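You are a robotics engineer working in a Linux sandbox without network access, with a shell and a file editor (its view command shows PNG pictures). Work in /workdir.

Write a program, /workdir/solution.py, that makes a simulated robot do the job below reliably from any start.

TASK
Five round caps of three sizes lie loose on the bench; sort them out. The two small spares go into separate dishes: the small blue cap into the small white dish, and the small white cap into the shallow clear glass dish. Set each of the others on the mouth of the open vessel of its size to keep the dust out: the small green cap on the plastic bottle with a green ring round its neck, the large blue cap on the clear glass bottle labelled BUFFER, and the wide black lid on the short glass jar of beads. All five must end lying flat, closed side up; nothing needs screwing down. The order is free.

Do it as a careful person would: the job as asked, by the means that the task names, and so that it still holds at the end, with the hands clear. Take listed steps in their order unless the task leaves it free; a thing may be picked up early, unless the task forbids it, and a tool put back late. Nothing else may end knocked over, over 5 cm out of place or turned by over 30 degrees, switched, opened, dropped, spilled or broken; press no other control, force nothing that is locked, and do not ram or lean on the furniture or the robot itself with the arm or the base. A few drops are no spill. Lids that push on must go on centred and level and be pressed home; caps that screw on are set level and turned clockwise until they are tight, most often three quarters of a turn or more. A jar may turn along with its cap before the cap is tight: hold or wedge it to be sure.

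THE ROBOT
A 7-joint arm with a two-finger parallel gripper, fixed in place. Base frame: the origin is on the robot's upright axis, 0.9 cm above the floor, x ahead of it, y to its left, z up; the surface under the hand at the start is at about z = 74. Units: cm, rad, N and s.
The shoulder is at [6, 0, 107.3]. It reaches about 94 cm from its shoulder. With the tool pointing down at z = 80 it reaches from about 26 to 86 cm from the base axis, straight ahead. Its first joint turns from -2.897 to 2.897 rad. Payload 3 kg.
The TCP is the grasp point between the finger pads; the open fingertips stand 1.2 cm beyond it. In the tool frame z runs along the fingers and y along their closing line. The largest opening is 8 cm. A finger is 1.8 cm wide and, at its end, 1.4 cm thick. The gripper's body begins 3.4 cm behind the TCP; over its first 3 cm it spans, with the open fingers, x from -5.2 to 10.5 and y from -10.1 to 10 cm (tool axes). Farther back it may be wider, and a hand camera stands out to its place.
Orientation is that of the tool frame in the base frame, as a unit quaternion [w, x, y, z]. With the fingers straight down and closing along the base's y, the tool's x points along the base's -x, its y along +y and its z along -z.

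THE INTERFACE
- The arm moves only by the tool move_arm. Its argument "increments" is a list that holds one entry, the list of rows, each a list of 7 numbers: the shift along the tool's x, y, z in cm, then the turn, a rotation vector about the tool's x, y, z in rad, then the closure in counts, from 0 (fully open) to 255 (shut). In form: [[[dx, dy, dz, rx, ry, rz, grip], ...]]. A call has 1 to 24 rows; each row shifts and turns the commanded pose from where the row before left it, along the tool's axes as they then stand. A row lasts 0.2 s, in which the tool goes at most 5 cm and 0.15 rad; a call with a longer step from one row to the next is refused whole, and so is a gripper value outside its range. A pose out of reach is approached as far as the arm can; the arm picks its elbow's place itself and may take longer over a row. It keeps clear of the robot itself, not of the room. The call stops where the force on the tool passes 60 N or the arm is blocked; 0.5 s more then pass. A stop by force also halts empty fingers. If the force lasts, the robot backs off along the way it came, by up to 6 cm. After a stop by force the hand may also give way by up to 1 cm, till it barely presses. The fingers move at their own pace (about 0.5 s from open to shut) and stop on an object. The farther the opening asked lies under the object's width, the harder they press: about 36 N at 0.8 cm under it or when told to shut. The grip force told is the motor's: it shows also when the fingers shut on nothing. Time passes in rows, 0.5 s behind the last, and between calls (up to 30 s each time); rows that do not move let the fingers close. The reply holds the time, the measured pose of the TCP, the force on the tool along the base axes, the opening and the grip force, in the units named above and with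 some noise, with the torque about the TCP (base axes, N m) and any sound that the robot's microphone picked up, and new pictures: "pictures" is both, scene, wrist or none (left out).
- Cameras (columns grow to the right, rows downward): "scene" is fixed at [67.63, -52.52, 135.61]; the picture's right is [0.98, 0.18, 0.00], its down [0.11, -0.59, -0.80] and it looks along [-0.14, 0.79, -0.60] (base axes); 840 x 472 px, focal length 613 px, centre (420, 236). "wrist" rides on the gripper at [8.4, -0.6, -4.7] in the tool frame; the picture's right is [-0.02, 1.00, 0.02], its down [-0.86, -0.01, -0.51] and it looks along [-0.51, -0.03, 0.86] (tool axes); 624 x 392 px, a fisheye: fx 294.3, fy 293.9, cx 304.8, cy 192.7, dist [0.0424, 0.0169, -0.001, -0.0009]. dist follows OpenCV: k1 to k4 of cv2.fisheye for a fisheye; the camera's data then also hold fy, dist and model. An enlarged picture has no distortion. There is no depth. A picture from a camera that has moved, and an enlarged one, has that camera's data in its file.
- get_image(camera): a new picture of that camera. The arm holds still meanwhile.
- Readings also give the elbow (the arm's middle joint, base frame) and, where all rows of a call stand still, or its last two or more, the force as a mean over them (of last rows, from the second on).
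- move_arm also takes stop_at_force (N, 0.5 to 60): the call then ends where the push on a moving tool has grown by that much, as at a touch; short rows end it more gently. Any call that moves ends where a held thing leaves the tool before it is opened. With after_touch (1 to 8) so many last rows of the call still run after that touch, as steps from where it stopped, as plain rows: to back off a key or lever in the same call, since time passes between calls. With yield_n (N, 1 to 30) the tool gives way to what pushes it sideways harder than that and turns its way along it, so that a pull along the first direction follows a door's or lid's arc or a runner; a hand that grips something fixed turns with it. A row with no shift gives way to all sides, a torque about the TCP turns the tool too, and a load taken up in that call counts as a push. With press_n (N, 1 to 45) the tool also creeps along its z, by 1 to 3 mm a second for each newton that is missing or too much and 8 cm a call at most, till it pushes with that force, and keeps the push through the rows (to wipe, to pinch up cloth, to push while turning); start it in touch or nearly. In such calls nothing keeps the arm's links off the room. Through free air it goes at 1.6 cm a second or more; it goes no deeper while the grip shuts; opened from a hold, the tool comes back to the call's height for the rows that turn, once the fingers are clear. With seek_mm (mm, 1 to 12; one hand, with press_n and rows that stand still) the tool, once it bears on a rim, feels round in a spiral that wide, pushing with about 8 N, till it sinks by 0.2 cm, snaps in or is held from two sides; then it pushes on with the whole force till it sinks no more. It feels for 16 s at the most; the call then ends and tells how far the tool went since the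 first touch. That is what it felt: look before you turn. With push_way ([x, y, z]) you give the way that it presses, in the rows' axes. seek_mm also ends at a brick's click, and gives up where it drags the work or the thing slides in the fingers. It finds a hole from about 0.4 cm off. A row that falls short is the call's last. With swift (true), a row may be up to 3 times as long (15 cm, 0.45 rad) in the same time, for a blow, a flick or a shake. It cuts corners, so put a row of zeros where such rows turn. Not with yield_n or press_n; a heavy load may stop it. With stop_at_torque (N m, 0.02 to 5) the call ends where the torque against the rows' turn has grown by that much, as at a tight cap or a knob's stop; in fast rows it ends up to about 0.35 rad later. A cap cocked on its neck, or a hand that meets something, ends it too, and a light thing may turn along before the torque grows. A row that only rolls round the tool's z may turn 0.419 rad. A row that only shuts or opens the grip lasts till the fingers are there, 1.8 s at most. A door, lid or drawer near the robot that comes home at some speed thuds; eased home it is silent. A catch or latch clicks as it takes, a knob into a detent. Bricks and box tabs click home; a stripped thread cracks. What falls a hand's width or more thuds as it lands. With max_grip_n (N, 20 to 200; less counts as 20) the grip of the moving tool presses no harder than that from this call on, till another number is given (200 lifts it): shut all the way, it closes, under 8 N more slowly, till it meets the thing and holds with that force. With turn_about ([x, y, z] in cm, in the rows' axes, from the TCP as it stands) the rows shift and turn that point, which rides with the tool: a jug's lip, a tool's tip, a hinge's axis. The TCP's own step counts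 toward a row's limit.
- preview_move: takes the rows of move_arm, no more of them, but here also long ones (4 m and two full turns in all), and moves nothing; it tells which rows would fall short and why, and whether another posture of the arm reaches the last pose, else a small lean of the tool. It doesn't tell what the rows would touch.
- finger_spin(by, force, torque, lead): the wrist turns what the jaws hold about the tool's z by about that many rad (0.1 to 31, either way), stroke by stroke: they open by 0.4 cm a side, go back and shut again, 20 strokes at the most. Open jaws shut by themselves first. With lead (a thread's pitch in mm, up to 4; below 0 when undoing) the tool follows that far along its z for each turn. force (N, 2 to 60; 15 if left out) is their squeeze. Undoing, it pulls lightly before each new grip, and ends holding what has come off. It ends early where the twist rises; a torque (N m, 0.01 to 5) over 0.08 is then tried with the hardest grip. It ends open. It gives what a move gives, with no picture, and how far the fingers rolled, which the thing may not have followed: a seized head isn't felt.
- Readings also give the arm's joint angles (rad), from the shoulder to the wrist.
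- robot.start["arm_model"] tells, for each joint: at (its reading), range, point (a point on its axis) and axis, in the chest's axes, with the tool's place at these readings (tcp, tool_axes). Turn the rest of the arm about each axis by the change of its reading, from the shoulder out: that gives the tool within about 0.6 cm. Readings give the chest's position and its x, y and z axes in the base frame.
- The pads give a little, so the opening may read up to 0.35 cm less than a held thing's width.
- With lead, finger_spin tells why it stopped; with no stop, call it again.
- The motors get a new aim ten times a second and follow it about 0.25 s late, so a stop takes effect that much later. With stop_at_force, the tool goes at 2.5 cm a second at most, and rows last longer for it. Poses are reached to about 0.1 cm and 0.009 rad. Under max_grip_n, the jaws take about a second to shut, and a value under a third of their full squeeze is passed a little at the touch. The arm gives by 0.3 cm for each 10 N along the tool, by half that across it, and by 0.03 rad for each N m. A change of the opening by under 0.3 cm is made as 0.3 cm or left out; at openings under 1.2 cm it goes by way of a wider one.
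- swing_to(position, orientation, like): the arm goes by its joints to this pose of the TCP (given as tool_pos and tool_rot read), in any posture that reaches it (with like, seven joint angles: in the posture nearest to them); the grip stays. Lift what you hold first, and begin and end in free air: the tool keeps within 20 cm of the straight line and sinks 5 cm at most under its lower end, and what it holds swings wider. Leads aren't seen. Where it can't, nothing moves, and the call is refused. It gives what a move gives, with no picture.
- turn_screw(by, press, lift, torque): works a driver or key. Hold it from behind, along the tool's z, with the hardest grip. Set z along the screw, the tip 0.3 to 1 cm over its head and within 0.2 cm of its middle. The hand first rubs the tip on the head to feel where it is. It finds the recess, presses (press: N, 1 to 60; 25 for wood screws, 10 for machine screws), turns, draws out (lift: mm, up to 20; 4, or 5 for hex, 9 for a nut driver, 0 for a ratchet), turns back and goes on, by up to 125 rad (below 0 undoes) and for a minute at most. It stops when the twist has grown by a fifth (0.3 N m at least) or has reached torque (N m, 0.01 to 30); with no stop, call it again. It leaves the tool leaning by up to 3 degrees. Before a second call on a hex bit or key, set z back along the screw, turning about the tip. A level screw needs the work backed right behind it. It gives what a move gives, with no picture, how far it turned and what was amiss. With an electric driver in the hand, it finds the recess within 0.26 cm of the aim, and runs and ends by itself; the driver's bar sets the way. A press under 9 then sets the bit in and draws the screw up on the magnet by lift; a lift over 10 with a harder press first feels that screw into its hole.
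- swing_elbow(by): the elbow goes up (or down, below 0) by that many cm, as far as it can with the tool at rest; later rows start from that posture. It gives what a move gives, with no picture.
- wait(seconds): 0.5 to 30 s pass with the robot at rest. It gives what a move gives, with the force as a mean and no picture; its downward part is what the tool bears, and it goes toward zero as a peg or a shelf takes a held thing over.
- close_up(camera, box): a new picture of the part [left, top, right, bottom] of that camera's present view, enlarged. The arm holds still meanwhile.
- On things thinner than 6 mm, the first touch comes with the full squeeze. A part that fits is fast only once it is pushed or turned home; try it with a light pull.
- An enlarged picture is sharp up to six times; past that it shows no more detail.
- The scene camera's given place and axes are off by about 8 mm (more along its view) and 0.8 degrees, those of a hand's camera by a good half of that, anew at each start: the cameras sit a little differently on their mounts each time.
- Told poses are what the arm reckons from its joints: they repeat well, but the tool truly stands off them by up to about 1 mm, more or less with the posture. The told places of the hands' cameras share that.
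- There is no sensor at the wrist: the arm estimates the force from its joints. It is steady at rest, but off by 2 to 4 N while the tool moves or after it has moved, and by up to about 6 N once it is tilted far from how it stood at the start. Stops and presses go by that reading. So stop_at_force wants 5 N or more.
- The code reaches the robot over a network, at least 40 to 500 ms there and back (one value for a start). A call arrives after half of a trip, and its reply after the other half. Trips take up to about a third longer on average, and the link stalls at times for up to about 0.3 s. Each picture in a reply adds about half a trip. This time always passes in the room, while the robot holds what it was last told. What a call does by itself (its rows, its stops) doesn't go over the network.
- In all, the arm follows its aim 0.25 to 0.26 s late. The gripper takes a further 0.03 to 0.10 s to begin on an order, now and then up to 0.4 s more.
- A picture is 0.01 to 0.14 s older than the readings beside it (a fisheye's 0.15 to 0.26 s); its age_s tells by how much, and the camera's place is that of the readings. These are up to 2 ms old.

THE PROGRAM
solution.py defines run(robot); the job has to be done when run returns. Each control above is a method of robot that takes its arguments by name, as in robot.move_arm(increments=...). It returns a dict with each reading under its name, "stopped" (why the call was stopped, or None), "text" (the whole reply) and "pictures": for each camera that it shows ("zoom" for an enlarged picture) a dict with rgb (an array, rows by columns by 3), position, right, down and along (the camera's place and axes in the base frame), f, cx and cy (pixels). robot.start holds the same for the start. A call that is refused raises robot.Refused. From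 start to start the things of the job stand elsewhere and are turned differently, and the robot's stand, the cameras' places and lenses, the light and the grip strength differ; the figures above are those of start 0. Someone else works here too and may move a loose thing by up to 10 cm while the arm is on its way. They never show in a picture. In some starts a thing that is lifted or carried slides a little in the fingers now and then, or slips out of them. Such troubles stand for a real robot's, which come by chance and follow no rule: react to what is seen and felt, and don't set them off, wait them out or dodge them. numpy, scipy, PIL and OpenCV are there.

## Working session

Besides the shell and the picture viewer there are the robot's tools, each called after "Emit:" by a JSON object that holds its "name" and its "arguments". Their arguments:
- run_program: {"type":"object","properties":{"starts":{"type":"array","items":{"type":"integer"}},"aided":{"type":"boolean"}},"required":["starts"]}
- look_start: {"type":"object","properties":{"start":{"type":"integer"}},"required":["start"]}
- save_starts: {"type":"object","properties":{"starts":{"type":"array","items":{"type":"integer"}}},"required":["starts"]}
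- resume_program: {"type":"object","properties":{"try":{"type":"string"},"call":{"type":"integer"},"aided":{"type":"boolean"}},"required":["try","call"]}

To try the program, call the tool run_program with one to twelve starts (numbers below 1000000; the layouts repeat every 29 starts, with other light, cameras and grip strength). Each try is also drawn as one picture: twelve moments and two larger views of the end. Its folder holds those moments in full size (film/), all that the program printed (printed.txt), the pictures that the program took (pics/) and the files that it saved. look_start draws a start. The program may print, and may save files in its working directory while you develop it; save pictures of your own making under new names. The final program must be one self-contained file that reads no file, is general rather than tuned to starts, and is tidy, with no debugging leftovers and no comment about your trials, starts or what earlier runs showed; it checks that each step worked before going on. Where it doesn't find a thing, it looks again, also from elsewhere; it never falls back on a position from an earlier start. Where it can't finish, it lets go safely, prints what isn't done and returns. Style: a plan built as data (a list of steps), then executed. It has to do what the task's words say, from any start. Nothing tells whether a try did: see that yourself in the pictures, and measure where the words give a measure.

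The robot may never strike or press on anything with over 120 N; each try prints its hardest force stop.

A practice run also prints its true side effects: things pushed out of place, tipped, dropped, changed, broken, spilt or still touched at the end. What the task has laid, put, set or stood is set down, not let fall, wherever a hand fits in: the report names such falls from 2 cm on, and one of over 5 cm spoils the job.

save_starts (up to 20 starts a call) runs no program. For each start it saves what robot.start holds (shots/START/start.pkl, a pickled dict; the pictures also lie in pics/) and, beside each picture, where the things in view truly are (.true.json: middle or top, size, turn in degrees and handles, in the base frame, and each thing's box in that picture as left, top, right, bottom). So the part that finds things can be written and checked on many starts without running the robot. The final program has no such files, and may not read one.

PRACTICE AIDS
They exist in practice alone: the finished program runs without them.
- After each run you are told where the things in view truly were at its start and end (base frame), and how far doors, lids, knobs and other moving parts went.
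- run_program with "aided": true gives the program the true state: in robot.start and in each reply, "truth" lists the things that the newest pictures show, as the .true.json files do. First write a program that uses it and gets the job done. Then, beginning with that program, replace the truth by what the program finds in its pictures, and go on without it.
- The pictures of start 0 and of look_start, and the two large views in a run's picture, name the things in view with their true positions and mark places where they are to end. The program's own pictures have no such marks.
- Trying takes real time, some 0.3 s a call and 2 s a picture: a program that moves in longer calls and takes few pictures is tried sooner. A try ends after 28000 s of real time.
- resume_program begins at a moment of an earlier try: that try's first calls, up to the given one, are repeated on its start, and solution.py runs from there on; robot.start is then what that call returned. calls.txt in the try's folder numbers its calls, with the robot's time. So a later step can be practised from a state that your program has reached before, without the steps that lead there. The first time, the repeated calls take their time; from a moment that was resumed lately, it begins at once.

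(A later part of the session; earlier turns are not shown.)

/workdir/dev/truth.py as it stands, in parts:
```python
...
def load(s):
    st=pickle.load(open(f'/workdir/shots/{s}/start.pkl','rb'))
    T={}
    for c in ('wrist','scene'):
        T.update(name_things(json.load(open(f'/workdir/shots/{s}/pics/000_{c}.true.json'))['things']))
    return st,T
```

```bash
cd /workdir && cat parts/d_bench* parts/e_plan*
```

```text
# ---------------------------------------------------------------- knowing the bench

SURE, LIKELY = 1.3, 1.05      # scores of a find: its likeness plus the support of its outline


class Grid:
    """A level grid over a part of the bench, on which views are laid over one another."""

    def __init__(self, area, cell):
        self.low, self.cell = area[0], cell
        self.knots = np.ceil((area[1] - self.low) / (8 * cell)).astype(int)

    def overlay(self, views, look, height):
        """The mean of the views' masks on the plane at that height, and how many views see each cell."""
        xs, ys = (self.low[i] + self.cell * (8 * np.arange(self.knots[i]) + 3.5) for i in (0, 1))
        points = np.stack(np.broadcast_arrays(xs[None], ys[:, None], height), axis=-1)
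        total, count = np.zeros((2, *8 * self.knots[::-1]), np.float32)
        for view in views:
            pixels = cv2.resize(view.project(points).astype(np.float32), None, fx=8, fy=8)
            total += cv2.remap(view.mask(look), pixels, None, cv2.INTER_LINEAR)
            count += cv2.remap(view.usable, pixels, None, cv2.INTER_LINEAR)
        return total / np.maximum(count, 3 * 255), count / 255

    def band_mean(self, image, inner, outer):
        """For each cell, the image's mean over the ring between these radii."""
        reach = int(outer / self.cell) + 2
        distance = np.hypot(*np.mgrid[-reach:reach + 1, -reach:reach + 1])
        kernel = np.minimum(outer / self.cell + 0.5 - distance, distance - inner / self.cell + 0.5).clip(0, 1)
        return cv2.filter2D(image, -1, kernel / kernel.sum(), borderType=cv2.BORDER_CONSTANT)

    def likeness(self, views, kind, height, scale):
        """For each cell, how well the views show that kind standing there on a bench of that height."""
        radius, band = kind.radius * scale, kind.band * scale
        look = f"{kind.colour} line" if kind.colour in ("dark", "light") and band else kind.colour
        level = kind.level + (kind.depth / 2 if kind.colour == "light" else 0)
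        image, _ = self.overlay(views, look, height + level * scale)
        outside = self.band_mean(image, radius + 0.25, radius + 0.65)
        if not band:
            core = 0.7 * self.band_mean(image, -1, 0.8) if kind.white_cap else 0      # on its edge it fills no more
            return np.maximum(self.band_mean(image, radius - 0.6, radius - 0.1), core) - outside
        inside = self.band_mean(image, radius - band - 0.6, radius - band - 0.2)
        return self.band_mean(image, radius - band, radius) - (inside + outside) / 2


class Bench:
    """What is known of the bench within an area: its height, the things of the job and the clutter."""

    def __init__(self, area, start_height):
        self.area, self.start_height = area, start_height
        self.height, self.scale = None, 1.05
        self.things = {}
        self.homes = {}          # the dishes and vessels as last surveyed, also those that have gone from sight
        self.first_places = {}   # of the things; what lies between these is safely away from the bench's edge
        self.skyline = 0         # the heights of all else that has been seen, in cells of 1 cm (y, x)
        self.clutter = None      # the distance to that (z, y, x)

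    @property
    def travel_height(self):
        """A height of the TCP at which the hand clears all things."""
        if self.height is None:
            return self.start_height
        return self.height + self.scale * max(kind.top for kind in KINDS.values()) + 6.5

    def known(self, name):
        if name not in self.things:
            raise Trouble(f"the {name} is not to be found")
        return self.things[name]

    def is_covered(self, vessel):
        return any(thing.kind.form == "cap" and apart(thing.centre, vessel.centre) < 2 for thing in self.things.values())

    def may_hide(self, name, home_name):
        """Whether the cap lies where its home has gone from sight, so that it may cover that or weigh its rim down."""
        if home_name in self.things or home_name not in self.homes:
            return False
        cap, home = self.known(name), self.homes[home_name]
        return apart(cap.centre, home.centre) < home.radius + 2.5 * cap.radius

    def note_places(self):
        for name, thing in self.things.items():
            self.first_places.setdefault(name, thing.centre[:2])
            if thing.kind.form != "cap":
                self.homes[name] = thing

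    def beyond_safe_part(self, place):
        """How far a place lies outside the part of the bench that is known to be away from its edge."""
        if not self.first_places:
            return 0.0
        rim = cv2.convexHull(np.array(list(self.first_places.values()), np.float32))
        return max(0.0, -cv2.pointPolygonTest(rim, (float(place[0]), float(place[1])), True))

    def find_height(self, views):
        """Takes the height at which the views agree best on the coloured caps."""
        grid = Grid(self.area, 0.4)
        kinds = [kind for kind in KINDS.values() if kind.form == "cap" and kind.colour in ("blue", "green")]
        self.height = max(self.start_height - np.arange(20, 52), key=lambda height: sum(
            grid.likeness(views, kind, height, self.scale).max() for kind in kinds))

    def candidates(self, views, kind, base, count=6):
        """The likeliest places of that kind at the height base, each with its likeness; those far off rank lower."""
        grid = Grid(self.area, 0.14 if kind.band else 0.25)
        sizes = self.scale * (np.linspace(0.94, 1.06, 7) if kind.band else np.ones(1))
        scores = np.max([[grid.likeness(views, guise, base, size) for size in sizes] for guise in kind.guises()], axis=0)
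        best, found = scores.max(0), []
        for _ in range(4 * count):
            row, column = np.unravel_index(best.argmax(), best.shape)
            size = sizes[scores[:, row, column].argmax()]
            centre = at_height(grid.low + grid.cell * np.array([column, row]), base + kind.level * size)
            found.append((best[row, column], Thing(kind, centre, size)))
            cv2.circle(best, (int(column), int(row)), int(2.5 / grid.cell), -1, -1)
        found.sort(key=lambda pair: 0.007 * self.beyond_safe_part(pair[1].centre) - pair[0])
        taken = [thing for thing in self.things.values() if kind.form != "cap" or thing.kind.form == "cap"]
        return [(likeness, guess) for likeness, guess in found[:count] if likeness > 0.12 and all(
            np.linalg.norm(guess.centre - other.centre) > 2.5 or abs(guess.radius - other.radius) > 1.3 for other in taken)]

    def identify(self, views, kind, base, slack=1, least_score=LIKELY):
        """The thing of that kind at the height base, or None; slack widens the bounds on its height and size."""
        best, best_score = None, least_score - 0.25 * (kind.colour == "faint")
        for rank, (likeness, guess) in enumerate(self.candidates(views, kind, base)):
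            thing, support = fit(guess, views, slack * doubts(aside=0.5, height=0.4, size=0.04))
            if kind.form == "cap" and slack == 1 and rank < 3:
                thing, support = or_askew(thing, support, views, guess.centre, self.height, self.scale)
            error = max(abs(thing.foot - base) / (0.9 + 0.03 * kind.level), abs(thing.scale / self.scale - 1) / 0.09)
            if (error < slack or not thing.flat) and support > 0.6 / slack and likeness + support * slack > best_score:
                best, best_score = thing, likeness + support * slack
        return best

    def find(self, views, names, **bounds):
        """Looks for the named things anew; what is not seen is forgotten."""
        for name in names:
            self.things.pop(name, None)
        for name in filter(names.__contains__, KINDS):
            thing = self.identify(views, KINDS[name], self.height, **bounds)
            if thing:
                self.things[name] = thing

    def find_capped(self, views, name, vessel_name):
        """Looks for a cap on top of its vessel, whose neck it would hide."""
        kind = KINDS[vessel_name]
        cap = self.identify(views, KINDS[name], self.height + (kind.top - kind.sink / 2) * self.scale)
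        if cap:
            self.things[name] = cap
            self.things[vessel_name] = Thing(kind, at_height(cap.centre, self.height + kind.level * self.scale), self.scale)

    def adjust(self, views):
        """Fits the known things and the camera's mount together, and takes the bench's height from them."""
        fits = fit_all(list(self.things.values()), views, doubts(aside=1.0, height=1.0, size=0.05),
                       (1.0, 0.7, 0.5, 0.3, 0.2, 0.12), mount_doubt=(0.4, 0.4, 0.4, 0.008, 0.008, 0.008))
        self.things = {name: thing for name, (thing, supports) in zip(self.things, fits) if np.sort(supports)[-2] > 0.6}
        if self.things:
            self.height = np.median([thing.foot for thing in self.things.values()])
            self.scale = np.median([thing.scale for thing in self.things.values()])

    def map_clutter(self, views):
        """Whatever else stands about shows as edges on which the views agree."""
        grid, heights = Grid(self.area, 1 / 3), 0
        for level in np.arange(1, 32, 0.5):
            agreement, count = grid.overlay(views, "edge", self.height + level)
            _, labels, stats, _ = cv2.connectedComponentsWithStats(((agreement > 0.85) & (count > 5.5)).astype(np.uint8))
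            heights = np.where((labels > 0) & (stats[:, cv2.CC_STAT_AREA] > 12)[labels], level, heights)
        self.skyline = np.maximum(self.skyline, ndimage.maximum_filter(heights, 3)[::3, ::3])
        places = grid.low + np.stack(np.indices(self.skyline.shape)[::-1], axis=-1)
        for thing in self.things.values():
            self.skyline[apart(places, thing.centre) < max(column[2] for column in thing.columns()) + 2.5] = 0
        flare = -4.5 * np.hypot(*np.mgrid[-3:4, -3:4])      # a flask is wider at its foot than at its rim
        heights = ndimage.grey_dilation(self.skyline, structure=flare)
        heights[0, 0] = 1
        self.clutter = ndimage.distance_transform_edt(np.arange(45)[:, None, None] >= heights)

    def gap_to_clutter(self, points):
        cells = (points - at_height(self.area[0], self.height))[..., ::-1]
        return ndimage.map_coordinates(self.clutter, np.moveaxis(cells, -1, 0), order=1, mode="nearest") - 0.5

    def gap_to_things(self, points, but=(), berth=0):
        """Distance from each point to the nearest thing of the job, the tall ones taken berth cm wider."""
        nearest = np.full(points.shape[:-1], 20.0)
        for name, thing in {**self.homes, **self.things}.items():
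            for x, y, radius, top in thing.columns() if name not in but else ():
                aside = np.hypot(points[..., 0] - x, points[..., 1] - y) - radius - berth * (thing.kind.form == "vessel")
                above = points[..., 2] - top
                outside = np.hypot(np.maximum(aside, 0), np.maximum(above, 0))
                nearest = np.minimum(nearest, outside + np.minimum(np.maximum(aside, above), 0))
        return nearest

    def free_spots(self, model, count=6):
        """Places on the bench, within easy reach, with the most room round them."""
        xs, ys = (np.arange(*ends, 2.0) for ends in self.area.T)
        spots = np.array([(x, y, self.height) for x in xs for y in ys if not self.beyond_safe_part((x, y))])
        if not len(spots):
            raise Trouble("no free spot is known on the bench")
        low, high = (np.minimum(self.gap_to_things(spots + level * UP), self.gap_to_clutter(spots + level * UP))
                     for level in (0.5, 12))
        scores = 3 * np.minimum(low, 9) + np.minimum(high, 18) - 0.2 * np.abs(model.polar(spots)[1] - 58)
        chosen = []
        for _ in range(count):
            chosen.append(spots[scores.argmax()])
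            scores[apart(spots, chosen[-1]) < 5] = -np.inf
        return chosen


# ---------------------------------------------------------------- choosing the hand's attitude and way

YAWS = np.radians(np.arange(0, 360, 3))
TILTS = np.radians([0, 12, 20, 25, 30, 35, 40, 45, 50])
BEST_TILT = np.radians(20)          # a cap that stands along the pads' grooves is apt to cling to them
TILT_COSTS = np.maximum(2.2 * (BEST_TILT - TILTS), 0.5 * (TILTS - BEST_TILT))
TURNING_TILTS = np.radians([53, 30, 5, -15, -32])
JOINT_ROOM = 0.08                   # kept to the joints' limits
LOOK_BACK = 6.0                     # from this far back, the camera looks down past the fingers
JAW_ROOM = 1.4                      # how much wider than a cap the jaws open to take it
FULL_BITE, SMALL_BITE, LEAST_BITE = 1.4, 0.55, 0.3      # how far down a cap's side the fingers reach
ROOMY, SNUG, TIGHT = 1.0, 0.5, 0.1  # marks of attitudes, roughly their gap to the nearest thing


@dataclass
class Approach:
    """How a cap is to be taken, and where it goes then."""
    bite: float
    tilt: float
    taking: np.ndarray           # the marks of the yaws where it lies
    remedy: str = None           # what has to be done first, if it cannot go to its home in that grip
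    putting: np.ndarray = None   # the marks of the yaws at its home
    shift: np.ndarray = None     # off the middle of its home


def grip_point(cap, bite, yaw, tilt):
    """Where the TCP goes so that the fingers reach that far down the cap's side."""
    tip = np.maximum(cap.half_height - bite - 1.2 * np.abs(np.sin(tilt)), 0.3 - cap.half_height)
    return cap.centre + np.multiply.outer(tip + finger_drop(tilt), UP) - 0.5 * np.sin(tilt)[..., None] * heading(yaw)


def bite_for(home):
    """The fingers do not fit into the bowl, so its cap is held by the very top."""
    return SMALL_BITE if home.kind.form == "bowl" else FULL_BITE


def opening_for(cap):
    return 2 * cap.radius + JAW_ROOM


def best_tilt(marks):
    """The index of the tilt to choose, given the best mark of each."""
    return (np.where(marks > TIGHT, marks, -np.inf) - TILT_COSTS).argmax()


def lean_toward(cap, bearings):
    """How much of a leaning cap's axis points to each bearing."""
    return heading(bearings) @ cap.axis * (not cap.flat)


def to_lay_aside(bite, marks):
    """The best approach for taking a cap to a free spot."""
    best = best_tilt(marks.max(1))
    return Approach(bite, TILTS[best], marks[best], "lay_aside")


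class Planner:
    """Finds attitudes and ways in which the arm keeps clear of what is known to be on the bench."""

    def __init__(self, model, bench):
        self.model, self.bench = model, bench

    def gaps(self, positions, yaws, tilts, outline, but=(), berth=0):
        """For each pose, the gap between the arm (with that outline of the hand) and all else, and the joints' room."""
        room, joints = self.model.solve(positions, yaws, tilts)
        gaps, reached = np.full(len(room), -np.inf), room > JOINT_ROOM
        hand = positions[reached, None] + outline @ tool_axes(yaws, tilts)[reached].transpose(0, 2, 1)
        forearm, radii = self.model.forearm(joints)[reached], FOREARM[:, 2] + 0.3
        things, clutter = (np.minimum(gap(hand).min(1), (gap(forearm) - radii).min(1))
                           for gap in (partial(self.bench.gap_to_things, but=but, berth=berth), self.bench.gap_to_clutter))
        clutter = np.maximum(clutter, 0.5 + 0.2 * clutter)      # the map shows the clutter larger than it is
        gaps[reached] = np.minimum.reduce([things, clutter, (forearm[..., 2] - radii).min(1) - self.bench.height])
        return gaps, room

    def marks(self, tool_at, tilts, opening, but):
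        """For each tilt and yaw, how good that attitude is at the place tool_at(yaw, tilt); -inf if out of reach."""
        tilts, yaws = (grid.ravel() for grid in np.meshgrid(tilts, YAWS, indexing="ij"))
        low = tool_at(yaws, tilts)
        high = low * (1, 1, 0) + self.bench.travel_height * UP
        gap, room = self.gaps(low, yaws, tilts, hand_points(opening), but)
        for positions in (high, high - LOOK_BACK * heading(yaws)):
            room = np.minimum(room, self.model.solve(positions, yaws, tilts)[0])
        marks = np.minimum(gap, 1.4) + 0.04 * np.minimum(gap, 6) + 0.5 * (np.minimum(room, 0.5) - 0.5)
        return np.where(room > JOINT_ROOM, marks, -np.inf).reshape(-1, len(YAWS))

    def landings(self, name, home_name):
        """Places for the cap, as shifts off the middle of its home, and the marks at each.

        Where the middle of the wide dish is hard to get at, its near half will do.
        """
        cap, home = self.bench.known(name), self.bench.known(home_name)

        def marks_at(shift):
            tool_at = partial(grip_point, seated(cap, home).shifted(shift), bite_for(home))
            return self.marks(tool_at, TILTS, opening_for(cap), [name, home_name]) - 0.1 * shift.any()

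        shifts = [np.zeros(3)]
        marks = [marks_at(shifts[0])]
        if home.kind.form == "dish" and marks[0].max() < ROOMY:
            bearings = self.model.polar(home.centre)[0] + np.radians([105, 135, 180, 225, 255])
            shifts += list(0.55 * (home.radius - cap.radius) * heading(bearings))
            marks += map(marks_at, shifts[1:])
        if home.kind.form == "bowl" and marks[0][TILTS <= BEST_TILT].max() > TIGHT:
            marks[0][TILTS > BEST_TILT] = -np.inf      # a steeper hand keeps the cap too far from the bowl's floor
        return shifts, np.array(marks)

    def grips(self, name, but):
        """How far down the fingers can take the cap, and the marks of the attitudes for that."""
        cap = self.bench.known(name)
        for bite in (FULL_BITE, LEAST_BITE):
            marks = self.marks(partial(grip_point, cap, bite), TILTS, opening_for(cap), but)
            marks[:, np.abs(lean_toward(cap, YAWS + np.pi / 2)) > 0.1] = -np.inf
            if marks.max() > TIGHT:
                return bite, marks
        raise Trouble(f"there is no room or reach for the hand at the {name}")

    def approach(self, name, home_name):
        """How to take the cap."""
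        cap = self.bench.known(name)
        if self.bench.may_hide(name, home_name):
            return to_lay_aside(*self.grips(name, [name, home_name]))
        if not cap.upright and self.bench.beyond_safe_part(cap.centre) < 1.5:
            turning = self.marks(partial(grip_point, cap, cap.radius), TURNING_TILTS, opening_for(cap), [name]).min(0)
            turning[(lean_toward(cap, YAWS) > 0) | (np.abs(lean_toward(cap, YAWS + np.pi / 2)) > 0.06)] = -np.inf
            if turning.max() > SNUG:
                return Approach(cap.radius, TURNING_TILTS[0], turning, "tip_over")
        bite, taking = self.grips(name, [name])
        shifts, putting = self.landings(name, home_name)
        if putting.max() <= TIGHT:
            raise Trouble(f"there is no room or reach for the hand at the {home_name}")
        both = np.minimum(taking.max(1), putting.max((0, 2)))
        best, good_enough = best_tilt(both), max(TIGHT, min(ROOMY, taking.max(), putting.max()) - 0.3)
        if cap.upright and cap.flat and bite == FULL_BITE and both[best] > good_enough:
            place = putting[:, best].max(1).argmax()
            return Approach(bite_for(self.bench.known(home_name)), TILTS[best], taking[best],
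                            putting=putting[place, best], shift=shifts[place])
        return to_lay_aside(bite, taking)

    def lowest_heights(self, positions, yaws, tilts, outline):
        """For each pose, how far down the TCP may go with that outline well clear of everything."""
        bottom = self.bench.height + 1.5 - (tool_axes(yaws, tilts)[:, 2] @ outline.T).min()
        heights = np.arange(self.bench.travel_height, bottom, -1.0)
        lowered = np.array([at_height(position, height) for height in heights for position in positions])
        gap, _ = self.gaps(lowered, np.tile(yaws, len(heights)), np.tile(tilts, len(heights)), outline, berth=3)
        free = np.logical_and.accumulate(gap.reshape(len(heights), -1) > 2)
        return heights[np.maximum(free.sum(0) - 1, 0)]
```

```bash
cd /workdir && cat parts/c_see*
```

```text
# ---------------------------------------------------------------- things and pictures


@dataclass(frozen=True)
class Kind:
    """The proportions of a round thing; its true size is measured."""
    form: str            # cap, bowl, dish or vessel
    colour: str          # how its outline stands out: blue, green, dark, faint or light
    radius: float        # of that outline: a cap's side, a dish's rim, the ring on a vessel's neck
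    level: float         # height of the outline's middle over the bench
    depth: float = 0.0   # height of the outlined part
    band: float = 0.0    # width of the ring, where the outline is not filled
    top: float = 0.0     # height of the mouth
    girth: float = 0.0   # radius of the body
    sink: float = 0.0    # how far a cap goes down past the mouth

    @property
    def white_cap(self):
        return (self.colour, self.form) == ("light", "cap")

    def guises(self):
        """The ways in which it may show."""
        yield self
        if self.form == "cap":      # standing on its edge
            yield replace(self, level=self.radius)
        if self.white_cap:          # open side up, only its rim is light
            yield replace(self, band=0.28)


KINDS = {
    "small green cap": Kind("cap", "green", 1.67, 0.75, 1.5),
    "small blue cap": Kind("cap", "blue", 1.67, 0.75, 1.5),
    "large blue cap": Kind("cap", "blue", 2.2, 1.21, 2.42),
    "small white cap": Kind("cap", "light", 1.67, 0.75, 1.5),
    "black lid": Kind("cap", "dark", 2.54, 0.71, 1.42),
    "white dish": Kind("bowl", "light", 3.57, 2.1, top=2.2, girth=3.0, sink=1.8),
    "glass dish": Kind("dish", "faint", 4.125, 1.25, band=0.15, top=1.3, girth=4.1, sink=0.95),
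    "plastic bottle": Kind("vessel", "green", 1.68, 13.27, 0.2, band=0.3, top=14.8, girth=3.35, sink=0.92),
    "buffer bottle": Kind("vessel", "dark", 1.735, 12.76, band=0.26, top=12.7, girth=3.3, sink=1.44),
    "bead jar": Kind("vessel", "dark", 2.54, 7.25, 0.2, band=0.3, top=8.7, girth=3.0, sink=0.78),
}


@dataclass(frozen=True)
class Thing:
    """A thing as measured: the middle of its outline, its size against its kind's, and its axis.

    A cap's axis points to its closed side.
    """
    kind: Kind
    centre: np.ndarray
    scale: float
    axis: np.ndarray = field(default_factory=UP.copy)

    @property
    def radius(self):
        return self.kind.radius * self.scale

    @property
    def depth(self):
        return self.kind.depth * self.scale

    @property
    def foot(self):
        return self.centre[2] - self.kind.level * self.scale

    @property
    def mouth(self):
        return self.foot + self.kind.top * self.scale

    @property
    def sink(self):
        return self.kind.sink * self.scale

    @property
    def upward(self):
        return self.axis * np.copysign(1, self.axis[2])

    @property
    def lean(self):
        return np.arccos(min(self.upward[2], 1.0))

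    @property
    def flat(self):
        return self.lean < 0.17

    @property
    def upright(self):
        return self.axis[2] > 0.7

    @property
    def on_edge(self):
        return abs(self.axis[2]) <= 0.7

    @property
    def half_height(self):
        """How far a cap reaches under and over its middle."""
        return self.depth / 2 * np.cos(self.lean) + self.radius * np.sin(self.lean)

    def shifted(self, shift):
        return replace(self, centre=self.centre + shift)

    def laid_flat(self):
        """A leaning cap as it would lie on the level of its lowest point."""
        return replace(self.shifted((self.depth / 2 - self.half_height) * UP), axis=np.copysign(UP, self.axis[2]))

    def changed(self, change):
        """The thing after a shift (3 numbers), a growth (1) and a turn (3)."""
        return Thing(self.kind, self.centre + change[:3], self.scale * (1 + change[3]), turn(change[4:]) @ self.axis)

    def carried(self, old_pose, new_pose):
        """The thing after riding with the tool from one pose to another."""
        rotation = new_pose[1] @ old_pose[1].T
        return replace(self, centre=new_pose[0] + rotation @ (self.centre - old_pose[0]), axis=rotation @ self.axis)

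    def columns(self):
        """Upright cylinders (x, y, radius, top) that enclose the thing."""
        x, y, z = self.centre
        if self.kind.form == "cap":
            return [(x, y, self.radius, z + self.half_height)]
        shoulder = self.foot + 0.78 * self.kind.top * self.scale
        return [(x, y, self.kind.girth * self.scale, shoulder), (x, y, self.radius + 0.3, self.mouth)]

    def spokes(self, count):
        """Unit vectors all round the axis."""
        ring = heading(np.linspace(0, 2 * np.pi, count, endpoint=False))
        half_way = self.axis + np.copysign(UP, self.axis[2])
        return ring - 2 * np.outer(ring @ half_way, half_way) / (half_way @ half_way)

    def edge_points(self):
        """Points round the rounded edges of the outlined part: first the lower edge, then the upper."""
        bevel = min(0.06 * self.scale, self.depth / 2)
        profile = np.array([(self.radius, bevel - self.depth / 2), (self.radius - bevel, -self.depth / 2),
                            (self.radius, self.depth / 2 - bevel), (self.radius - bevel, self.depth / 2)])
        points = profile[:, :1, None] * self.spokes(180) + profile[:, 1:, None] * self.upward
        return self.centre + points.reshape(-1, 3)


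def on_mouth(cap, home):
    """The cap as it stands, level, with its lower edge at the height of the mouth."""
    return replace(cap, centre=at_height(home.centre, home.mouth + cap.depth / 2), axis=UP)


def seated(cap, home):
    """The cap as it lies in the end."""
    return on_mouth(cap, home).shifted(-home.sink * UP)


def sample(image, pixels):
    pixels = pixels.astype(np.float32)
    return cv2.remap(image, pixels[..., 0], pixels[..., 1], cv2.INTER_LINEAR).astype(np.float32)


def disc(width):
    return cv2.getStructuringElement(cv2.MORPH_ELLIPSE, (width, width))


class View:
    """A picture of the hand's camera. mount is the camera's shift and turn off its told pose, in the tool's axes."""

    def __init__(self, picture, tool, mount):
        self.rgb = np.ascontiguousarray(picture["rgb"], np.uint8)
        self.told_position = np.array(picture["position"], float)
        self.told_axes = np.array([picture["right"], picture["down"], picture["along"]], float).T
        self.focal = np.array([picture["f"], picture.get("fy", picture["f"])])
        self.middle = np.array([picture["cx"], picture["cy"]]) - 0.5
        self.dist = picture.get("dist")
        self.tool, self.mount = tool, mount
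        self.usable = np.full(self.rgb.shape[:2], 255, np.uint8)
        self.masks = {}
        if self.dist is not None:
            black, _ = ndimage.label(cv2.blur(self.rgb.max(2), (3, 3)) < 12)
            corners = [label for label in black[[0, 0, -1, -1], [0, -1, 0, -1]] if label]
            self.usable[ndimage.binary_dilation(np.isin(black, corners), iterations=5)] = 0

    @property
    def position(self):
        return self.told_position + self.tool @ self.mount[:3]

    @property
    def axes(self):
        return turn(self.tool @ self.mount[3:]) @ self.told_axes

    def project(self, points):
        local = (points - self.position) @ self.axes
        if self.dist is None:
            return self.middle + self.focal * local[..., :2] / np.maximum(local[..., 2:], 0.1)
        aside = np.linalg.norm(local[..., :2], axis=-1, keepdims=True) + 1e-9
        angle = np.arctan2(aside, local[..., 2:]).clip(max=1.6)
        bent = angle * np.polyval([*self.dist[::-1], 1], angle ** 2)
        return self.middle + self.focal * local[..., :2] * bent / aside

    def pixels_per_cm(self, point):
        return self.focal[0] / np.linalg.norm(point - self.position)

    def hide(self, points):
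        """Marks what lies behind these points as not seen."""
        hull = cv2.convexHull(self.project(points).clip(-5000, 5000).astype(np.int32))
        cv2.fillConvexPoly(self.usable, hull, 0)

    def mask(self, look):
        """From 0 to 255, how much each pixel has that look."""
        if look not in self.masks:
            logs = np.log(cv2.GaussianBlur(self.rgb.astype(np.float32), (0, 0), 0.7) + 8)
            grey = logs.mean(2)
            cast = np.median((logs - grey[..., None])[self.usable > 0], axis=0)
            red, green, blue = (logs - cast).transpose(2, 0, 1)
            if look == "blue":
                strength = (blue - np.maximum(red, green) - 0.12) / 0.2
            elif look == "green":
                strength = (green - np.maximum(red, blue) - 0.06) / 0.12
            elif look == "light":
                strength = (grey - cv2.erode(cv2.medianBlur(grey, 5), disc(17)) - 0.1) / 0.12
            elif look == "dark":
                strength = ((cv2.dilate(cv2.medianBlur(grey, 5), disc(21)) - grey - 0.3) / 0.25).clip(0, 1)
                strength -= self.mask("blue") / 255
            elif look == "dark line":
                strength = (cv2.morphologyEx(grey, cv2.MORPH_BLACKHAT, disc(11)) - 0.2) / 0.25
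            elif look == "light line":
                strength = (cv2.morphologyEx(grey, cv2.MORPH_TOPHAT, disc(9)) - 0.06) / 0.12
            elif look == "faint":
                strength = (cv2.morphologyEx(grey, cv2.MORPH_BLACKHAT, disc(9)) - 0.03) / 0.1
            else:
                strength = (cv2.morphologyEx(grey, cv2.MORPH_GRADIENT, disc(5)) - 0.055) / 0.05
            self.masks[look] = (strength.clip(0, 1) * self.usable).round().astype(np.uint8)
        return self.masks[look]


class Eye:
    """Takes pictures with the hand's camera."""

    def __init__(self, robot, arm):
        self.robot, self.arm = robot, arm
        self.mount = np.zeros(6)
        self.first_pose = arm.pose
        self.first_view = View(robot.start["pictures"]["wrist"], arm.axes, self.mount)

    @property
    def place(self):
        """Where the camera sits in the tool frame."""
        return (self.first_view.position - self.first_pose[0]) @ self.first_pose[1]

    def view_of(self, picture, held):
        """The picture, with the fingers and the held cap marked as being in the way."""
        position, axes = self.arm.pose
        view, jaw = View(picture, axes, self.mount), self.arm.width / 2
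        rim = 0.2 if view.dist is None else 0.6
        tip = box_points((-0.9 - rim, 0.9 + rim), (jaw - rim, jaw + 1.4 + rim), (FINGERTIP + rim, -0.9))
        root = box_points((-1.1 - rim, 1.1 + rim), (jaw + 1 - rim, jaw + 2.7 + rim), (-2.5, -3.5))
        for part in (tip, np.vstack([tip[tip[:, 2] < -0.5], root])):
            for side in (-1, 1):
                view.hide(position + part * (1, side, 1) @ axes.T)
        if held:
            view.hide(replace(held, scale=1.08 * held.scale).edge_points())
        return view

    def look(self, held=None):
        self.arm.rest()
        return self.view_of(self.robot.get_image(camera="wrist")["pictures"]["wrist"], held)

    def close_up(self, thing, held=None):
        self.arm.rest()
        point = thing.carried(self.arm.pose, self.first_pose).centre
        size = np.array(self.first_view.usable.shape[::-1])
        middle = self.first_view.project(point).clip(4, size - 4)
        half = np.minimum((thing.radius + 2.0) * self.first_view.pixels_per_cm(point), np.minimum(middle, size - middle))
        box = [int(edge) for edge in (*(middle - half), *(middle + half))]
        return self.view_of(self.robot.close_up(camera="wrist", box=box)["pictures"]["zoom"], held)


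# ---------------------------------------------------------------- fitting outlines

CONTRASTS = {"blue": (-0.6, -0.4, 1.0), "green": (-0.7, 1.0, -0.3),
             "dark": (-0.33,) * 3, "faint": (-0.33,) * 3, "light": (0.33,) * 3}
HOLLOW = 3.0      # a cap's face with more hollowness than this is its open side


def doubts(aside=0.0, height=0.0, size=0.0, lean=0.0, spin=0.0):
    """How far a guess of a thing may be off, in the order of Thing.changed."""
    return np.array([aside, aside, height, size, lean, lean, spin])


def between(points, ends, parts):
    """For each pair of indices, the point that part of the way from the first to the second."""
    return points[ends[:, 0]] + parts[:, None] * (points[ends[:, 1]] - points[ends[:, 0]])


def outline(projected, thing, shaded):
    """Where to look along the outline of a thing's projected edge points: ends and parts (see between), and normals."""
    if thing.on_edge:      # its outline has corners, so the places are spread by length rather than by direction
        hull = cv2.convexHull(projected.astype(np.float32), returnPoints=False).ravel()
        ends = np.column_stack([hull, np.roll(hull, -1)])
        sides = projected[ends[:, 1]] - projected[ends[:, 0]]
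        lengths = np.linalg.norm(sides, axis=1) + 1e-9
        along = np.interp(np.arange(72) / 72 * lengths.sum(), np.append(0, lengths.cumsum()), np.arange(len(hull) + 1))
        side = along.astype(int)
        return ends[side], along - side, sides[side, ::-1] * (1, -1) / lengths[side, None]
    normals = heading(np.linspace(0, 2 * np.pi, 72, endpoint=False))[:, :2]
    reaches, half = projected @ normals.T, len(projected) // 2
    indices, upper_edge = reaches.argmax(0), half + reaches[half:].argmax(0)
    if shaded:
        indices, normals = np.concatenate([indices, upper_edge]), np.vstack([normals, normals])
    elif thing.kind.white_cap:
        indices = upper_edge
    return np.column_stack([indices, indices]), np.zeros(len(indices)), normals


@dataclass
class Edges:
    """Where a thing's outline was found in a view."""
    view: View
    ends: np.ndarray      # between which of the thing's edge points
    parts: np.ndarray
    pixels: np.ndarray
    normals: np.ndarray
    sought: int           # at how many points it should have shown

    def points(self, thing):
        return between(thing.edge_points(), self.ends, self.parts)

    def misses(self, thing):
        """In pixels, how far the thing's outline lies outside the edges found."""
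        return ((self.view.project(self.points(thing)) - self.pixels) * self.normals).sum(1)

    def slopes(self, thing):
        """How the misses follow a change of the thing, and how a change of the camera's mount."""
        points = self.points(thing)
        pixels = self.view.project(points + 0.01 * np.eye(4, 3, -1)[:, None])
        shift = ((pixels[1:] - pixels[0]) * self.normals).sum(2).T / 0.01
        spoke, ray = points - thing.centre, points - self.view.position
        return (np.column_stack([shift, (shift * spoke).sum(1), np.cross(spoke, shift)]),
                -np.hstack([shift @ self.view.tool, np.cross(ray, shift) @ self.view.tool]))

    def support(self, thing):
        """The part of the outline in sight that lies on edges."""
        slack = max(1.0, 0.06 * self.view.pixels_per_cm(thing.centre))
        return (np.abs(self.misses(thing)) < slack).sum() / max(self.sought, 24)


def find_edges(view, thing, reach):
    """Looks for the thing's outline within reach cm of where it should be."""
    projected, close = view.project(thing.edge_points()), view.dist is None
    # Near the hand a white cap may look lighter or darker than the bench; only its open rim is always light.
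    shaded = close and thing.kind.white_cap and (thing.upright or thing.on_edge)
    ends, parts, normals = outline(projected, thing, shaded)
    expected = between(projected, ends, parts)
    density = view.pixels_per_cm(thing.centre)
    span = max(reach * density, 2.0) + 2
    steps = np.arange(-span, span + 0.01, 0.5)
    lines = expected[:, None] + steps[:, None] * normals[:, None]
    across = normals[:, None, ::-1] * (1, -1) * max(0.6, 0.02 * density)
    colours = np.mean([sample(view.rgb, lines + k * across) for k in (-2, -1, 0, 1, 2)], axis=0)
    by_hue = thing.kind.colour in ("blue", "green") and close
    brightness = colours.mean(2) if by_hue else colours.mean((1, 2))[:, None]
    inside = colours @ CONTRASTS[thing.kind.colour] / (brightness + 10)
    fall = -2 * ndimage.gaussian_filter1d(inside, 1.5, axis=1, order=1)
    if shaded:
        fall = np.abs(ndimage.gaussian_filter1d(fall, 1.5, axis=1))
    peak = 4 + (fall * (1 - 0.5 * (steps / span) ** 2))[:, 4:-4].argmax(1)
    before, at, after = (fall[np.arange(len(peak)), peak + k] for k in (-1, 0, 1))
    offset = steps[peak] + 0.25 * (before - after) / np.minimum(before - 2 * at + after, -1e-9)
    visible = sample(view.usable, lines).min(1) > 252
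    found = visible & (at > 0.012) & (at >= np.maximum(before, after))
    pixels = expected + offset[:, None] * normals
    return Edges(view, ends[found], parts[found], pixels[found], normals[found], int(visible.sum()))


def robust_step(misses, slopes, gone):
    """The step that brings the misses toward zero in spite of outliers, and keeps gone + step small."""
    step = np.zeros(len(gone))
    for _ in range(10 if len(misses) else 0):
        errors = np.abs(misses + slopes @ step)
        usual = max(0.7, 2 * np.median(errors))
        weighted = slopes.T / (1 + (errors / usual) ** 2) ** 2 / (4 * usual ** 2)
        step = -np.linalg.solve(weighted @ slopes + np.eye(len(gone)), weighted @ misses + gone)
    return step


def fit_all(things, views, doubt, reaches, mount_doubt=(0,) * 6):
    """Fits the things to the views, and corrects the views' common mount along with them.

    Gives each thing with its support in each view.
    """
    doubt = np.concatenate([mount_doubt, np.tile(doubt, len(things))])
    gone = np.zeros(len(doubt))
    for reach in reaches:
        found = [[find_edges(view, thing, reach) for view in views] for thing in things]
        misses, slopes = [], []
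        for index, thing in enumerate(things):
            for edges in found[index]:
                rows = np.zeros((len(edges.pixels), len(doubt)))
                rows[:, 6 + 7 * index:13 + 7 * index], rows[:, :6] = edges.slopes(thing)
                blur = 0.5 + 0.01 * edges.view.pixels_per_cm(thing.centre)
                misses.append(edges.misses(thing) / blur)
                slopes.append(rows * doubt / blur)
        step = robust_step(np.concatenate(misses), np.vstack(slopes), gone)
        gone += step
        views[0].mount += (step * doubt)[:6]
        things = [thing.changed(change) for thing, change in zip(things, (step * doubt)[6:].reshape(-1, 7))]
    return [(thing, np.array([edges.support(thing) for edges in each])) for thing, each in zip(things, found)]


def fit(guess, views, doubt, reaches=(0.6, 0.3, 0.12)):
    """The thing fitted to the views, and its support in the three that show it best."""
    thing, supports = fit_all([guess], views, doubt, reaches)[0]
    return thing, np.sort(supports)[-3:].mean()


def best_fit(guesses, views, doubt, reaches=(0.6, 0.4, 0.25, 0.12)):
    """Tries the guesses in turn till one fits well."""
    fits = []
    for guess in guesses:
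        fits.append(fit(guess, views, doubt, reaches))
        if fits[-1][1] > 0.8:
            break
    return max(fits, key=lambda pair: pair[1])


def overall_support(thing, views):
    """The thing's mean support in the views that have it in sight."""
    found = [find_edges(view, thing, 0.12) for view in views]
    return sum(edges.support(thing) * edges.sought for edges in found) / max(sum(edges.sought for edges in found), 1)


def or_askew(cap, support, views, place, floor, scale):
    """The cap and its support; or, if it fits clearly better, one that leans or stands on its edge near that place."""
    best, to_beat = (cap, support), overall_support(cap, views) + 0.15
    doubt, reaches = doubts(aside=0.7, height=0.3, size=0.01, lean=0.2, spin=0.3), (1.2, 0.8, 0.6, 0.4, 0.25, 0.12)
    for lean, spacing, first in ((np.pi / 2, 30, 0), (np.pi / 2, 30, 2), (0.5, 60, 2)):
        for yaw in np.radians(spacing * np.arange(6)):
            if to_beat > 0.95:
                return best
            guess = Thing(cap.kind, place, scale, np.cos(lean) * UP + np.sin(lean) * heading(yaw))
            askew, support = fit(guess.shifted(max(0, floor + guess.half_height - place[2]) * UP), views, doubt, reaches[first:])
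            if support > 0.8 and not askew.flat and (overall := overall_support(askew, views)) > to_beat:
                best, to_beat = (askew, support), overall
    return best


def round_about(thing, *distances):
    """The thing, and copies of it in rings round its place."""
    shifts = [distance * heading(angle) for ring, distance in enumerate(distances, 1)
              for angle in np.linspace(0, 2 * np.pi, 6 * ring, endpoint=False)]
    return [thing] + [thing.shifted(shift) for shift in shifts]


def hollowness(view, cap):
    """How strong an edge runs round within the cap's upper face, as the wall of its open side makes."""
    radii = np.arange(0.7 * cap.radius, cap.radius - 0.09, 0.01)
    points = cap.centre + cap.depth / 2 * cap.upward + radii[:, None] * cap.spokes(180)[:, None]
    grey = np.log(sample(view.rgb, view.project(points)).mean(2) + 8)
    return np.median(np.abs(ndimage.gaussian_filter(grey, (2, 2), order=(0, 1), mode=("wrap", "nearest"))).max(1)) * 100
```

```bash
cd /workdir && cat dev/tail.py; echo -----; cat dev/tail_flip.py; echo -----; cat dev/tail_resume.py; echo ----; cat dev/g.sh dev/v.sh dev/ed.py dev/endshots.py; ls; ls tries 2>/dev/null | tail -20
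```

```text
# ======== development wrapper
import pickle as _pk, contextlib as _cl, time as _tm, traceback as _tb
_N=dict(zip(('green','blue','large','white','lid','dish','petri','sample','buffer','jar'),KINDS));_n={v:k for k,v in _N.items()}
_T={};_LOG=[];_S={}
def _name(things,T):
    caps=[t for t in things if t['name']=='bottle cap']
    for t in things:
        n=t['name']
        if 'size' not in t: continue
        if n=='bottle cap':
            if len(caps)==3: n=['blue','white','green'][[id(c) for c in caps].index(id(t))]
            else:
                j=_S.get('job');P={k:np.array(T[k]['centre']) for k in('blue','white','green') if k in T}
                if j and j.grip and _n[j.grip.name] in P:P[_n[j.grip.name]]=j.arm.position
                if not P:continue
                n=min(P,key=lambda k:np.linalg.norm(P[k]-t['centre']))
        n={'weighing dish':'dish','petri dish':'petri','sample bottle':'sample','cap':'large','lab bottle':'buffer','jar lid':'lid','bead jar':'jar'}.get(n,n)
        if n not in _N: n+=str(np.round(t['centre'][:2]))
        if n in T and np.linalg.norm(np.array(T[n]['centre'])-t['centre'])>.6 and abs(T[n]['centre'][2]-t['centre'][2])<.2 and not(_S.get('job') and _S['job'].grip and _n[_S['job'].grip.name]==n):print('   TRUTH MOVED',n,T[n]['centre'],t['centre'],t['tilt'])
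        T[n]=t
def _err(name,t):
    o=f'{_n[name]} {t.centre} s={t.scale:.3f} lean={np.degrees(t.lean):.1f}'
    if _n[name] in _T:
        u=_T[_n[name]];o+=f" err {t.centre[:2]-u['centre'][:2]} z {(t.centre[2]-u['centre'][2]) if t.kind.form=='cap' else t.mouth-u['foot_top_z'][1]:.2f} tilt {u['tilt']}"
    return o
class _Robot:
    def __init__(s,r):s.r=r;s.start=r.start;s.Refused=r.Refused;s.last=r.start;s.keep(r.start);s.n=0
    def keep(s,r):
        if 'tool_pos' in r:s.last=r
        _name(r.get('truth') or [],_T)
        for c,P in (r.get('pictures') or {}).items():
            P=dict(P);P['rgb']=cv2.imencode('.png',P['rgb'])[1];j=_S.get('job')
            _LOG.append(dict(tag=_S.get('tag','start'),cam=c,pic=P,T=dict(_T),tool=tool_frame(s.last),width=s.last['width'],mount=j.eye.mount.copy() if j else np.zeros(6)))
    def __getattr__(s,k):
        def f(**a):
            r=getattr(s.r,k)(**a);s.keep(r);s.n+=1
            if k=='preview_move' and 'fall short' in r['text']:print('   PREVIEW',r['text'][:200])
            if r.get('stopped'):print('   STOP',r['stopped'][:110],r['tool_pos'],r['ft_force'],r['width'])
            return r
        return f
def _trace(name,after=None):
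    f=getattr(Job,name)
    def g(self,*a,**k):
        old=_S.get('tag');_S['tag']=name+' '+' '.join(_n[x] for x in a if isinstance(x,str));_S['job']=self
        if after is None:print(_S['tag'],'| t=%.0f call %d pic %d'%(self.arm.reply['clock'],self.arm.robot.n,len(_LOG)),flush=True)
        try:r=f(self,*a,**k)
        finally:_S['tag']=old
        if after:print('  ',name,after(self,a,r),flush=True)
        return r
    setattr(Job,name,g)
for _k in('take','put','confirm','lay_aside','tip_over','withdraw'):_trace(_k)
_trace('survey',lambda j,a,r:f"mount {j.eye.mount[:3]} {np.degrees(j.eye.mount[3:])} bench {j.bench.height:.2f} scale {j.bench.scale:.3f} missing {[n for n in KINDS if n not in j.bench.things]}\n      "+'\n      '.join(_err(n,t) for n,t in j.bench.things.items()))
_trace('pinpoint',lambda j,a,r:_err(a[0],r)+f' sup {np.array([find_edges(v,r,.12).support(r) for v in a[1]])} pic {len(_LOG)-1}'+(f' hollow {hollowness(a[1][-1],r):.2f}' if r.kind.form=='cap' else ''))
_trace('check_grip',lambda j,a,r:_err(j.grip.name,j.held)+f' local {(j.held.centre-j.arm.position)@j.arm.axes} w {j.arm.width} sup {_S.get("sup"):.2f} pic {len(_LOG)-1}')
_ap=Planner.approach
def _appr(s,*a):
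    t=_tm.process_time();r=_ap(s,*a);print(f'   approach bite {r.bite:.2f} tilt {np.degrees(r.tilt):.0f} mark {r.taking.max():.2f} {r.remedy} shift {r.shift} cpu {_tm.process_time()-t:.0f}');return r
Planner.approach=_appr
_tr=Job.travel
def _travel(s,route):
    if s.grip and len(route)>8:h=np.array([p[2] for p,_ in route])-s.bench.height;print(f'   carry rows {len(h)} mean {h.mean():.1f} max {h.max():.1f}')
    _tr(s,route)
Job.travel=_travel
_trace('go_over',lambda j,a,r:f'roll {j.model.roll(j.model.polar(j.arm.position)[0],r):.2f} tilt {np.degrees(a[1]):.0f} mark {a[2].max():.2f}')
_trace('clings',lambda j,a,r:f'{r} sup {_S["sup"]:.2f} truth '+str({k:v for k,v in _T.get(_n[j.grip.name],{}).items() if k in('centre','tilt')}))
_trace('let_go',lambda j,a,r:f'at {j.arm.position}')
_fd=Arm.feel_down
def _feel(s,d):
    z=s.position[2];r=_fd(s,d);print('   feel',r,'%.2f'%(z-s.position[2]-.45));return r
Arm.feel_down=_feel
_fit=fit
def fit(*a,**k):
    r=_fit(*a,**k);_S['sup']=r[1];return r
_bf=best_fit
def best_fit(g,v,*d):
    r=_bf(g,v,*d);_S['sup']=r[1]
    if _S['tag'].startswith(('confirm','take')):print('   best_fit',r[0].centre-g[0].centre,'lean %.1f sup %.2f hollow %.2f'%(np.degrees(r[0].lean),r[1],hollowness(v[0],r[0])))
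    return r
_run=run
def run(robot):
    np.set_printoptions(precision=2,suppress=True,linewidth=200)
    with open('out.txt','w') as f,_cl.redirect_stdout(f):
        try:_run(_Robot(robot))
        except Exception:_tb.print_exc(file=f)
        finally:_pk.dump(_LOG,open('log.pkl','wb'))
    L=open('out.txt').read().splitlines()
    print('\n'.join([l[:150] for l in L if l.startswith('Step')][:6]+L[-1:]))
-----

_hol=hollowness;_real=_run
def _run(robot):
    global hollowness
    job=Job(robot);job.survey()
    hollowness=lambda v,c:6-min(_hol(v,c),6)
    for n,h in [GOALS[i] for i in (0,1,3,4)]:
        job.bench.things[n]=replace(job.bench.things[n],axis=-UP)
        try:
            for _ in range(3):
                job.grasp(n,h);r=job.approach.remedy or 'lay_aside';getattr(job,r)()
                if r=='tip_over':break
        except Trouble as e:print('Step setup',n,e)
        job.free_hand()
    hollowness=_hol;goals=GOALS;print('PHASE real')
    for _ in range(5):
        execute(make_plan(goals),job)
        goals=[g for g in GOALS if g[0] not in job.placed]
        if not goals:break
    print('left',goals)
-----

_run2=run
_init=Job.__init__
def _init2(s,r):
    _init(s,r)
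    f=s.bench.note_places
    def g():f();s.bench.first_places['small white cap']=np.array([23.7,57.5])
    s.bench.note_places=g
Job.__init__=_init2
GOALS=GOALS[1:2]
class _R0:
    def __init__(s,r):
        s.r=r;s.Refused=r.Refused
        print(list(r.start), list(r.start.get('pictures') or {}))
        s.start={**r.start,**r.move_arm(increments=[[[0,0,0,0,0,0,0]]],pictures='both')}
    def __getattr__(s,k):return getattr(s.r,k)
MOST_ROUNDS=2
def run(robot):_run2(_R0(robot))
----
#!/bin/bash
# lines of a run's log that concern one cap: g.sh RUN cap [maxlines]
awk -v c=$2 '/^(take|put|confirm)/{on=($2==c)} /^withdraw/{on=0} /^      /{if($1==c)print;next} /survey mount/{sub(/mount.*missing/,"missing");print;next} on' /workdir/runs/$1/out.txt | grep -vE "carry rows|let_go|clings False|go_over|^put|^confirm" | sed -e 's/the force on the tool changed by as much as was asked; the commanded pose now lies on the ro*/force/; s/ *cpu.*//; s/  */ /g' | cut -c1-140 | head -${3:-40}
#!/bin/bash
# compact view of a run's log
grep -v "^      " /workdir/runs/$1/out.txt | sed -e 's/the force on the tool changed by as much as was asked; the commanded pose now lies on the ro/force/; s/; the commanded pose is now the measured one//' | cut -c1-${2:-170}
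def sub(f,*prs):
    f='/workdir/'+f;s=open(f).read()
    for a,b in zip(prs[::2],prs[1::2]):
        assert s.count(a)==1,(f,a,s.count(a))
        s=s.replace(a,b)
    open(f,'w').write(s)
import sys,glob,cv2,numpy as np
rows=[]
for d in sys.argv[1:]:
    Z=sorted(glob.glob(f'/workdir/runs/{d}/pics/*zoom*.png'),key=lambda f:int(f.split('/')[-1].split('_')[0]))[-5:]
    f=cv2.imread(sorted(glob.glob(f'/workdir/runs/{d}/film/*'))[11]);H=190
    rows.append(np.hstack([cv2.resize(cv2.imread(z),(H,H),interpolation=cv2.INTER_AREA) for z in Z]+[cv2.resize(f,(338,H),interpolation=cv2.INTER_AREA)]))
    cv2.putText(rows[-1],d[4:],(4,16),0,.55,(0,255,255),2)
cv2.imwrite('/workdir/dev/m1.png',np.vstack(rows))
build.sh
dev
parts
pics
runs
shots
solution.py
start0
```

```bash
cd /workdir && ls runs | tail -12; ls runs/035_start5022; head -c 900 runs/035_start5022/calls.txt; python3 -c "
import pickle,glob
s=pickle.load(open(sorted(glob.glob('shots/*/start.pkl'))[0],'rb'));print(list(s));print(s['elbow'],s['arm_model']['point'])"; df -h /workdir | tail -1; sed -n 350,360p runs/035_start5022/calls.txt | cut -c1-200
```

```text
030_start5025
030_start5026
030_start5027
030_start5028
032_start5020
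032_start5022
032_start5028
034_start5028
035_start5020
035_start5022
035_start5028
036_start5022
calls.txt
film
film.png
log.pkl
out.txt
pics
printed.txt
solution.py
1 1.2 s wait
2 1.4 s get_image
3 1.9 s preview_move
4 7.5 s move_arm
5 10.0 s move_arm
6 11.3 s wait
7 11.6 s get_image
8 12.0 s preview_move
9 14.1 s move_arm
10 15.4 s wait
11 15.7 s get_image
12 16.1 s preview_move
13 18.4 s move_arm
14 19.6 s wait
15 19.9 s get_image
16 20.3 s preview_move
17 22.5 s move_arm
18 23.7 s wait
19 24.0 s get_image
20 24.4 s preview_move
21 26.6 s move_arm
22 27.9 s wait
23 28.1 s get_image
24 30.7 s preview_move
25 35.5 s move_arm
26 36.8 s wait
27 37.0 s get_image
28 37.5 s preview_move
29 39.6 s move_arm
30 40.9 s wait
31 41.2 s get_image
32 41.6 s preview_move
33 43.8 s move_arm
34 45.0 s wait
35 45.3 s get_image
36 45.7 s preview_move
37 47.9 s move_arm
38 49.2 s wait
39 49.4 s get_image
40 49.9 s preview_move
41 52.0 s move_arm
42 53.3 s wait
43 53.5 s get_image
44 54.0 s preview_move
45 56.1 s move_arm
46 57.4 s wait
47 57.7 s get_image
48 58.1 s pr['stopped', 'text', 'clock', 'tool_pos', 'tool_rot', 'ft_force', 'torque', 'width', 'grip_force', 'joint angles', 'elbow', 'chest position', 'chest axes', 'pictures', 'arm_model']
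[5.99, 0.2, 139.99] [[6.0, 0.0, 0.0], [6.0, 0.0, 0.0], [-0.47, -4.38, 30.62], [6.05, 0.25, 32.66], [35.59, 21.12, 17.36], [35.59, 21.12, 17.36], [42.79, 26.19, 6.66]]
/dev/vda        252G  9.6G   72G  12% /
350 588.3 s get_image
351 590.1 s move_arm
352 591.3 s wait
353 591.6 s close_up
354 593.3 s move_arm
355 598.9 s move_arm
356 601.3 s move_arm
357 602.5 s wait
358 602.8 s close_up
359 605.5 s move_arm
360 607.9 s move_arm
```

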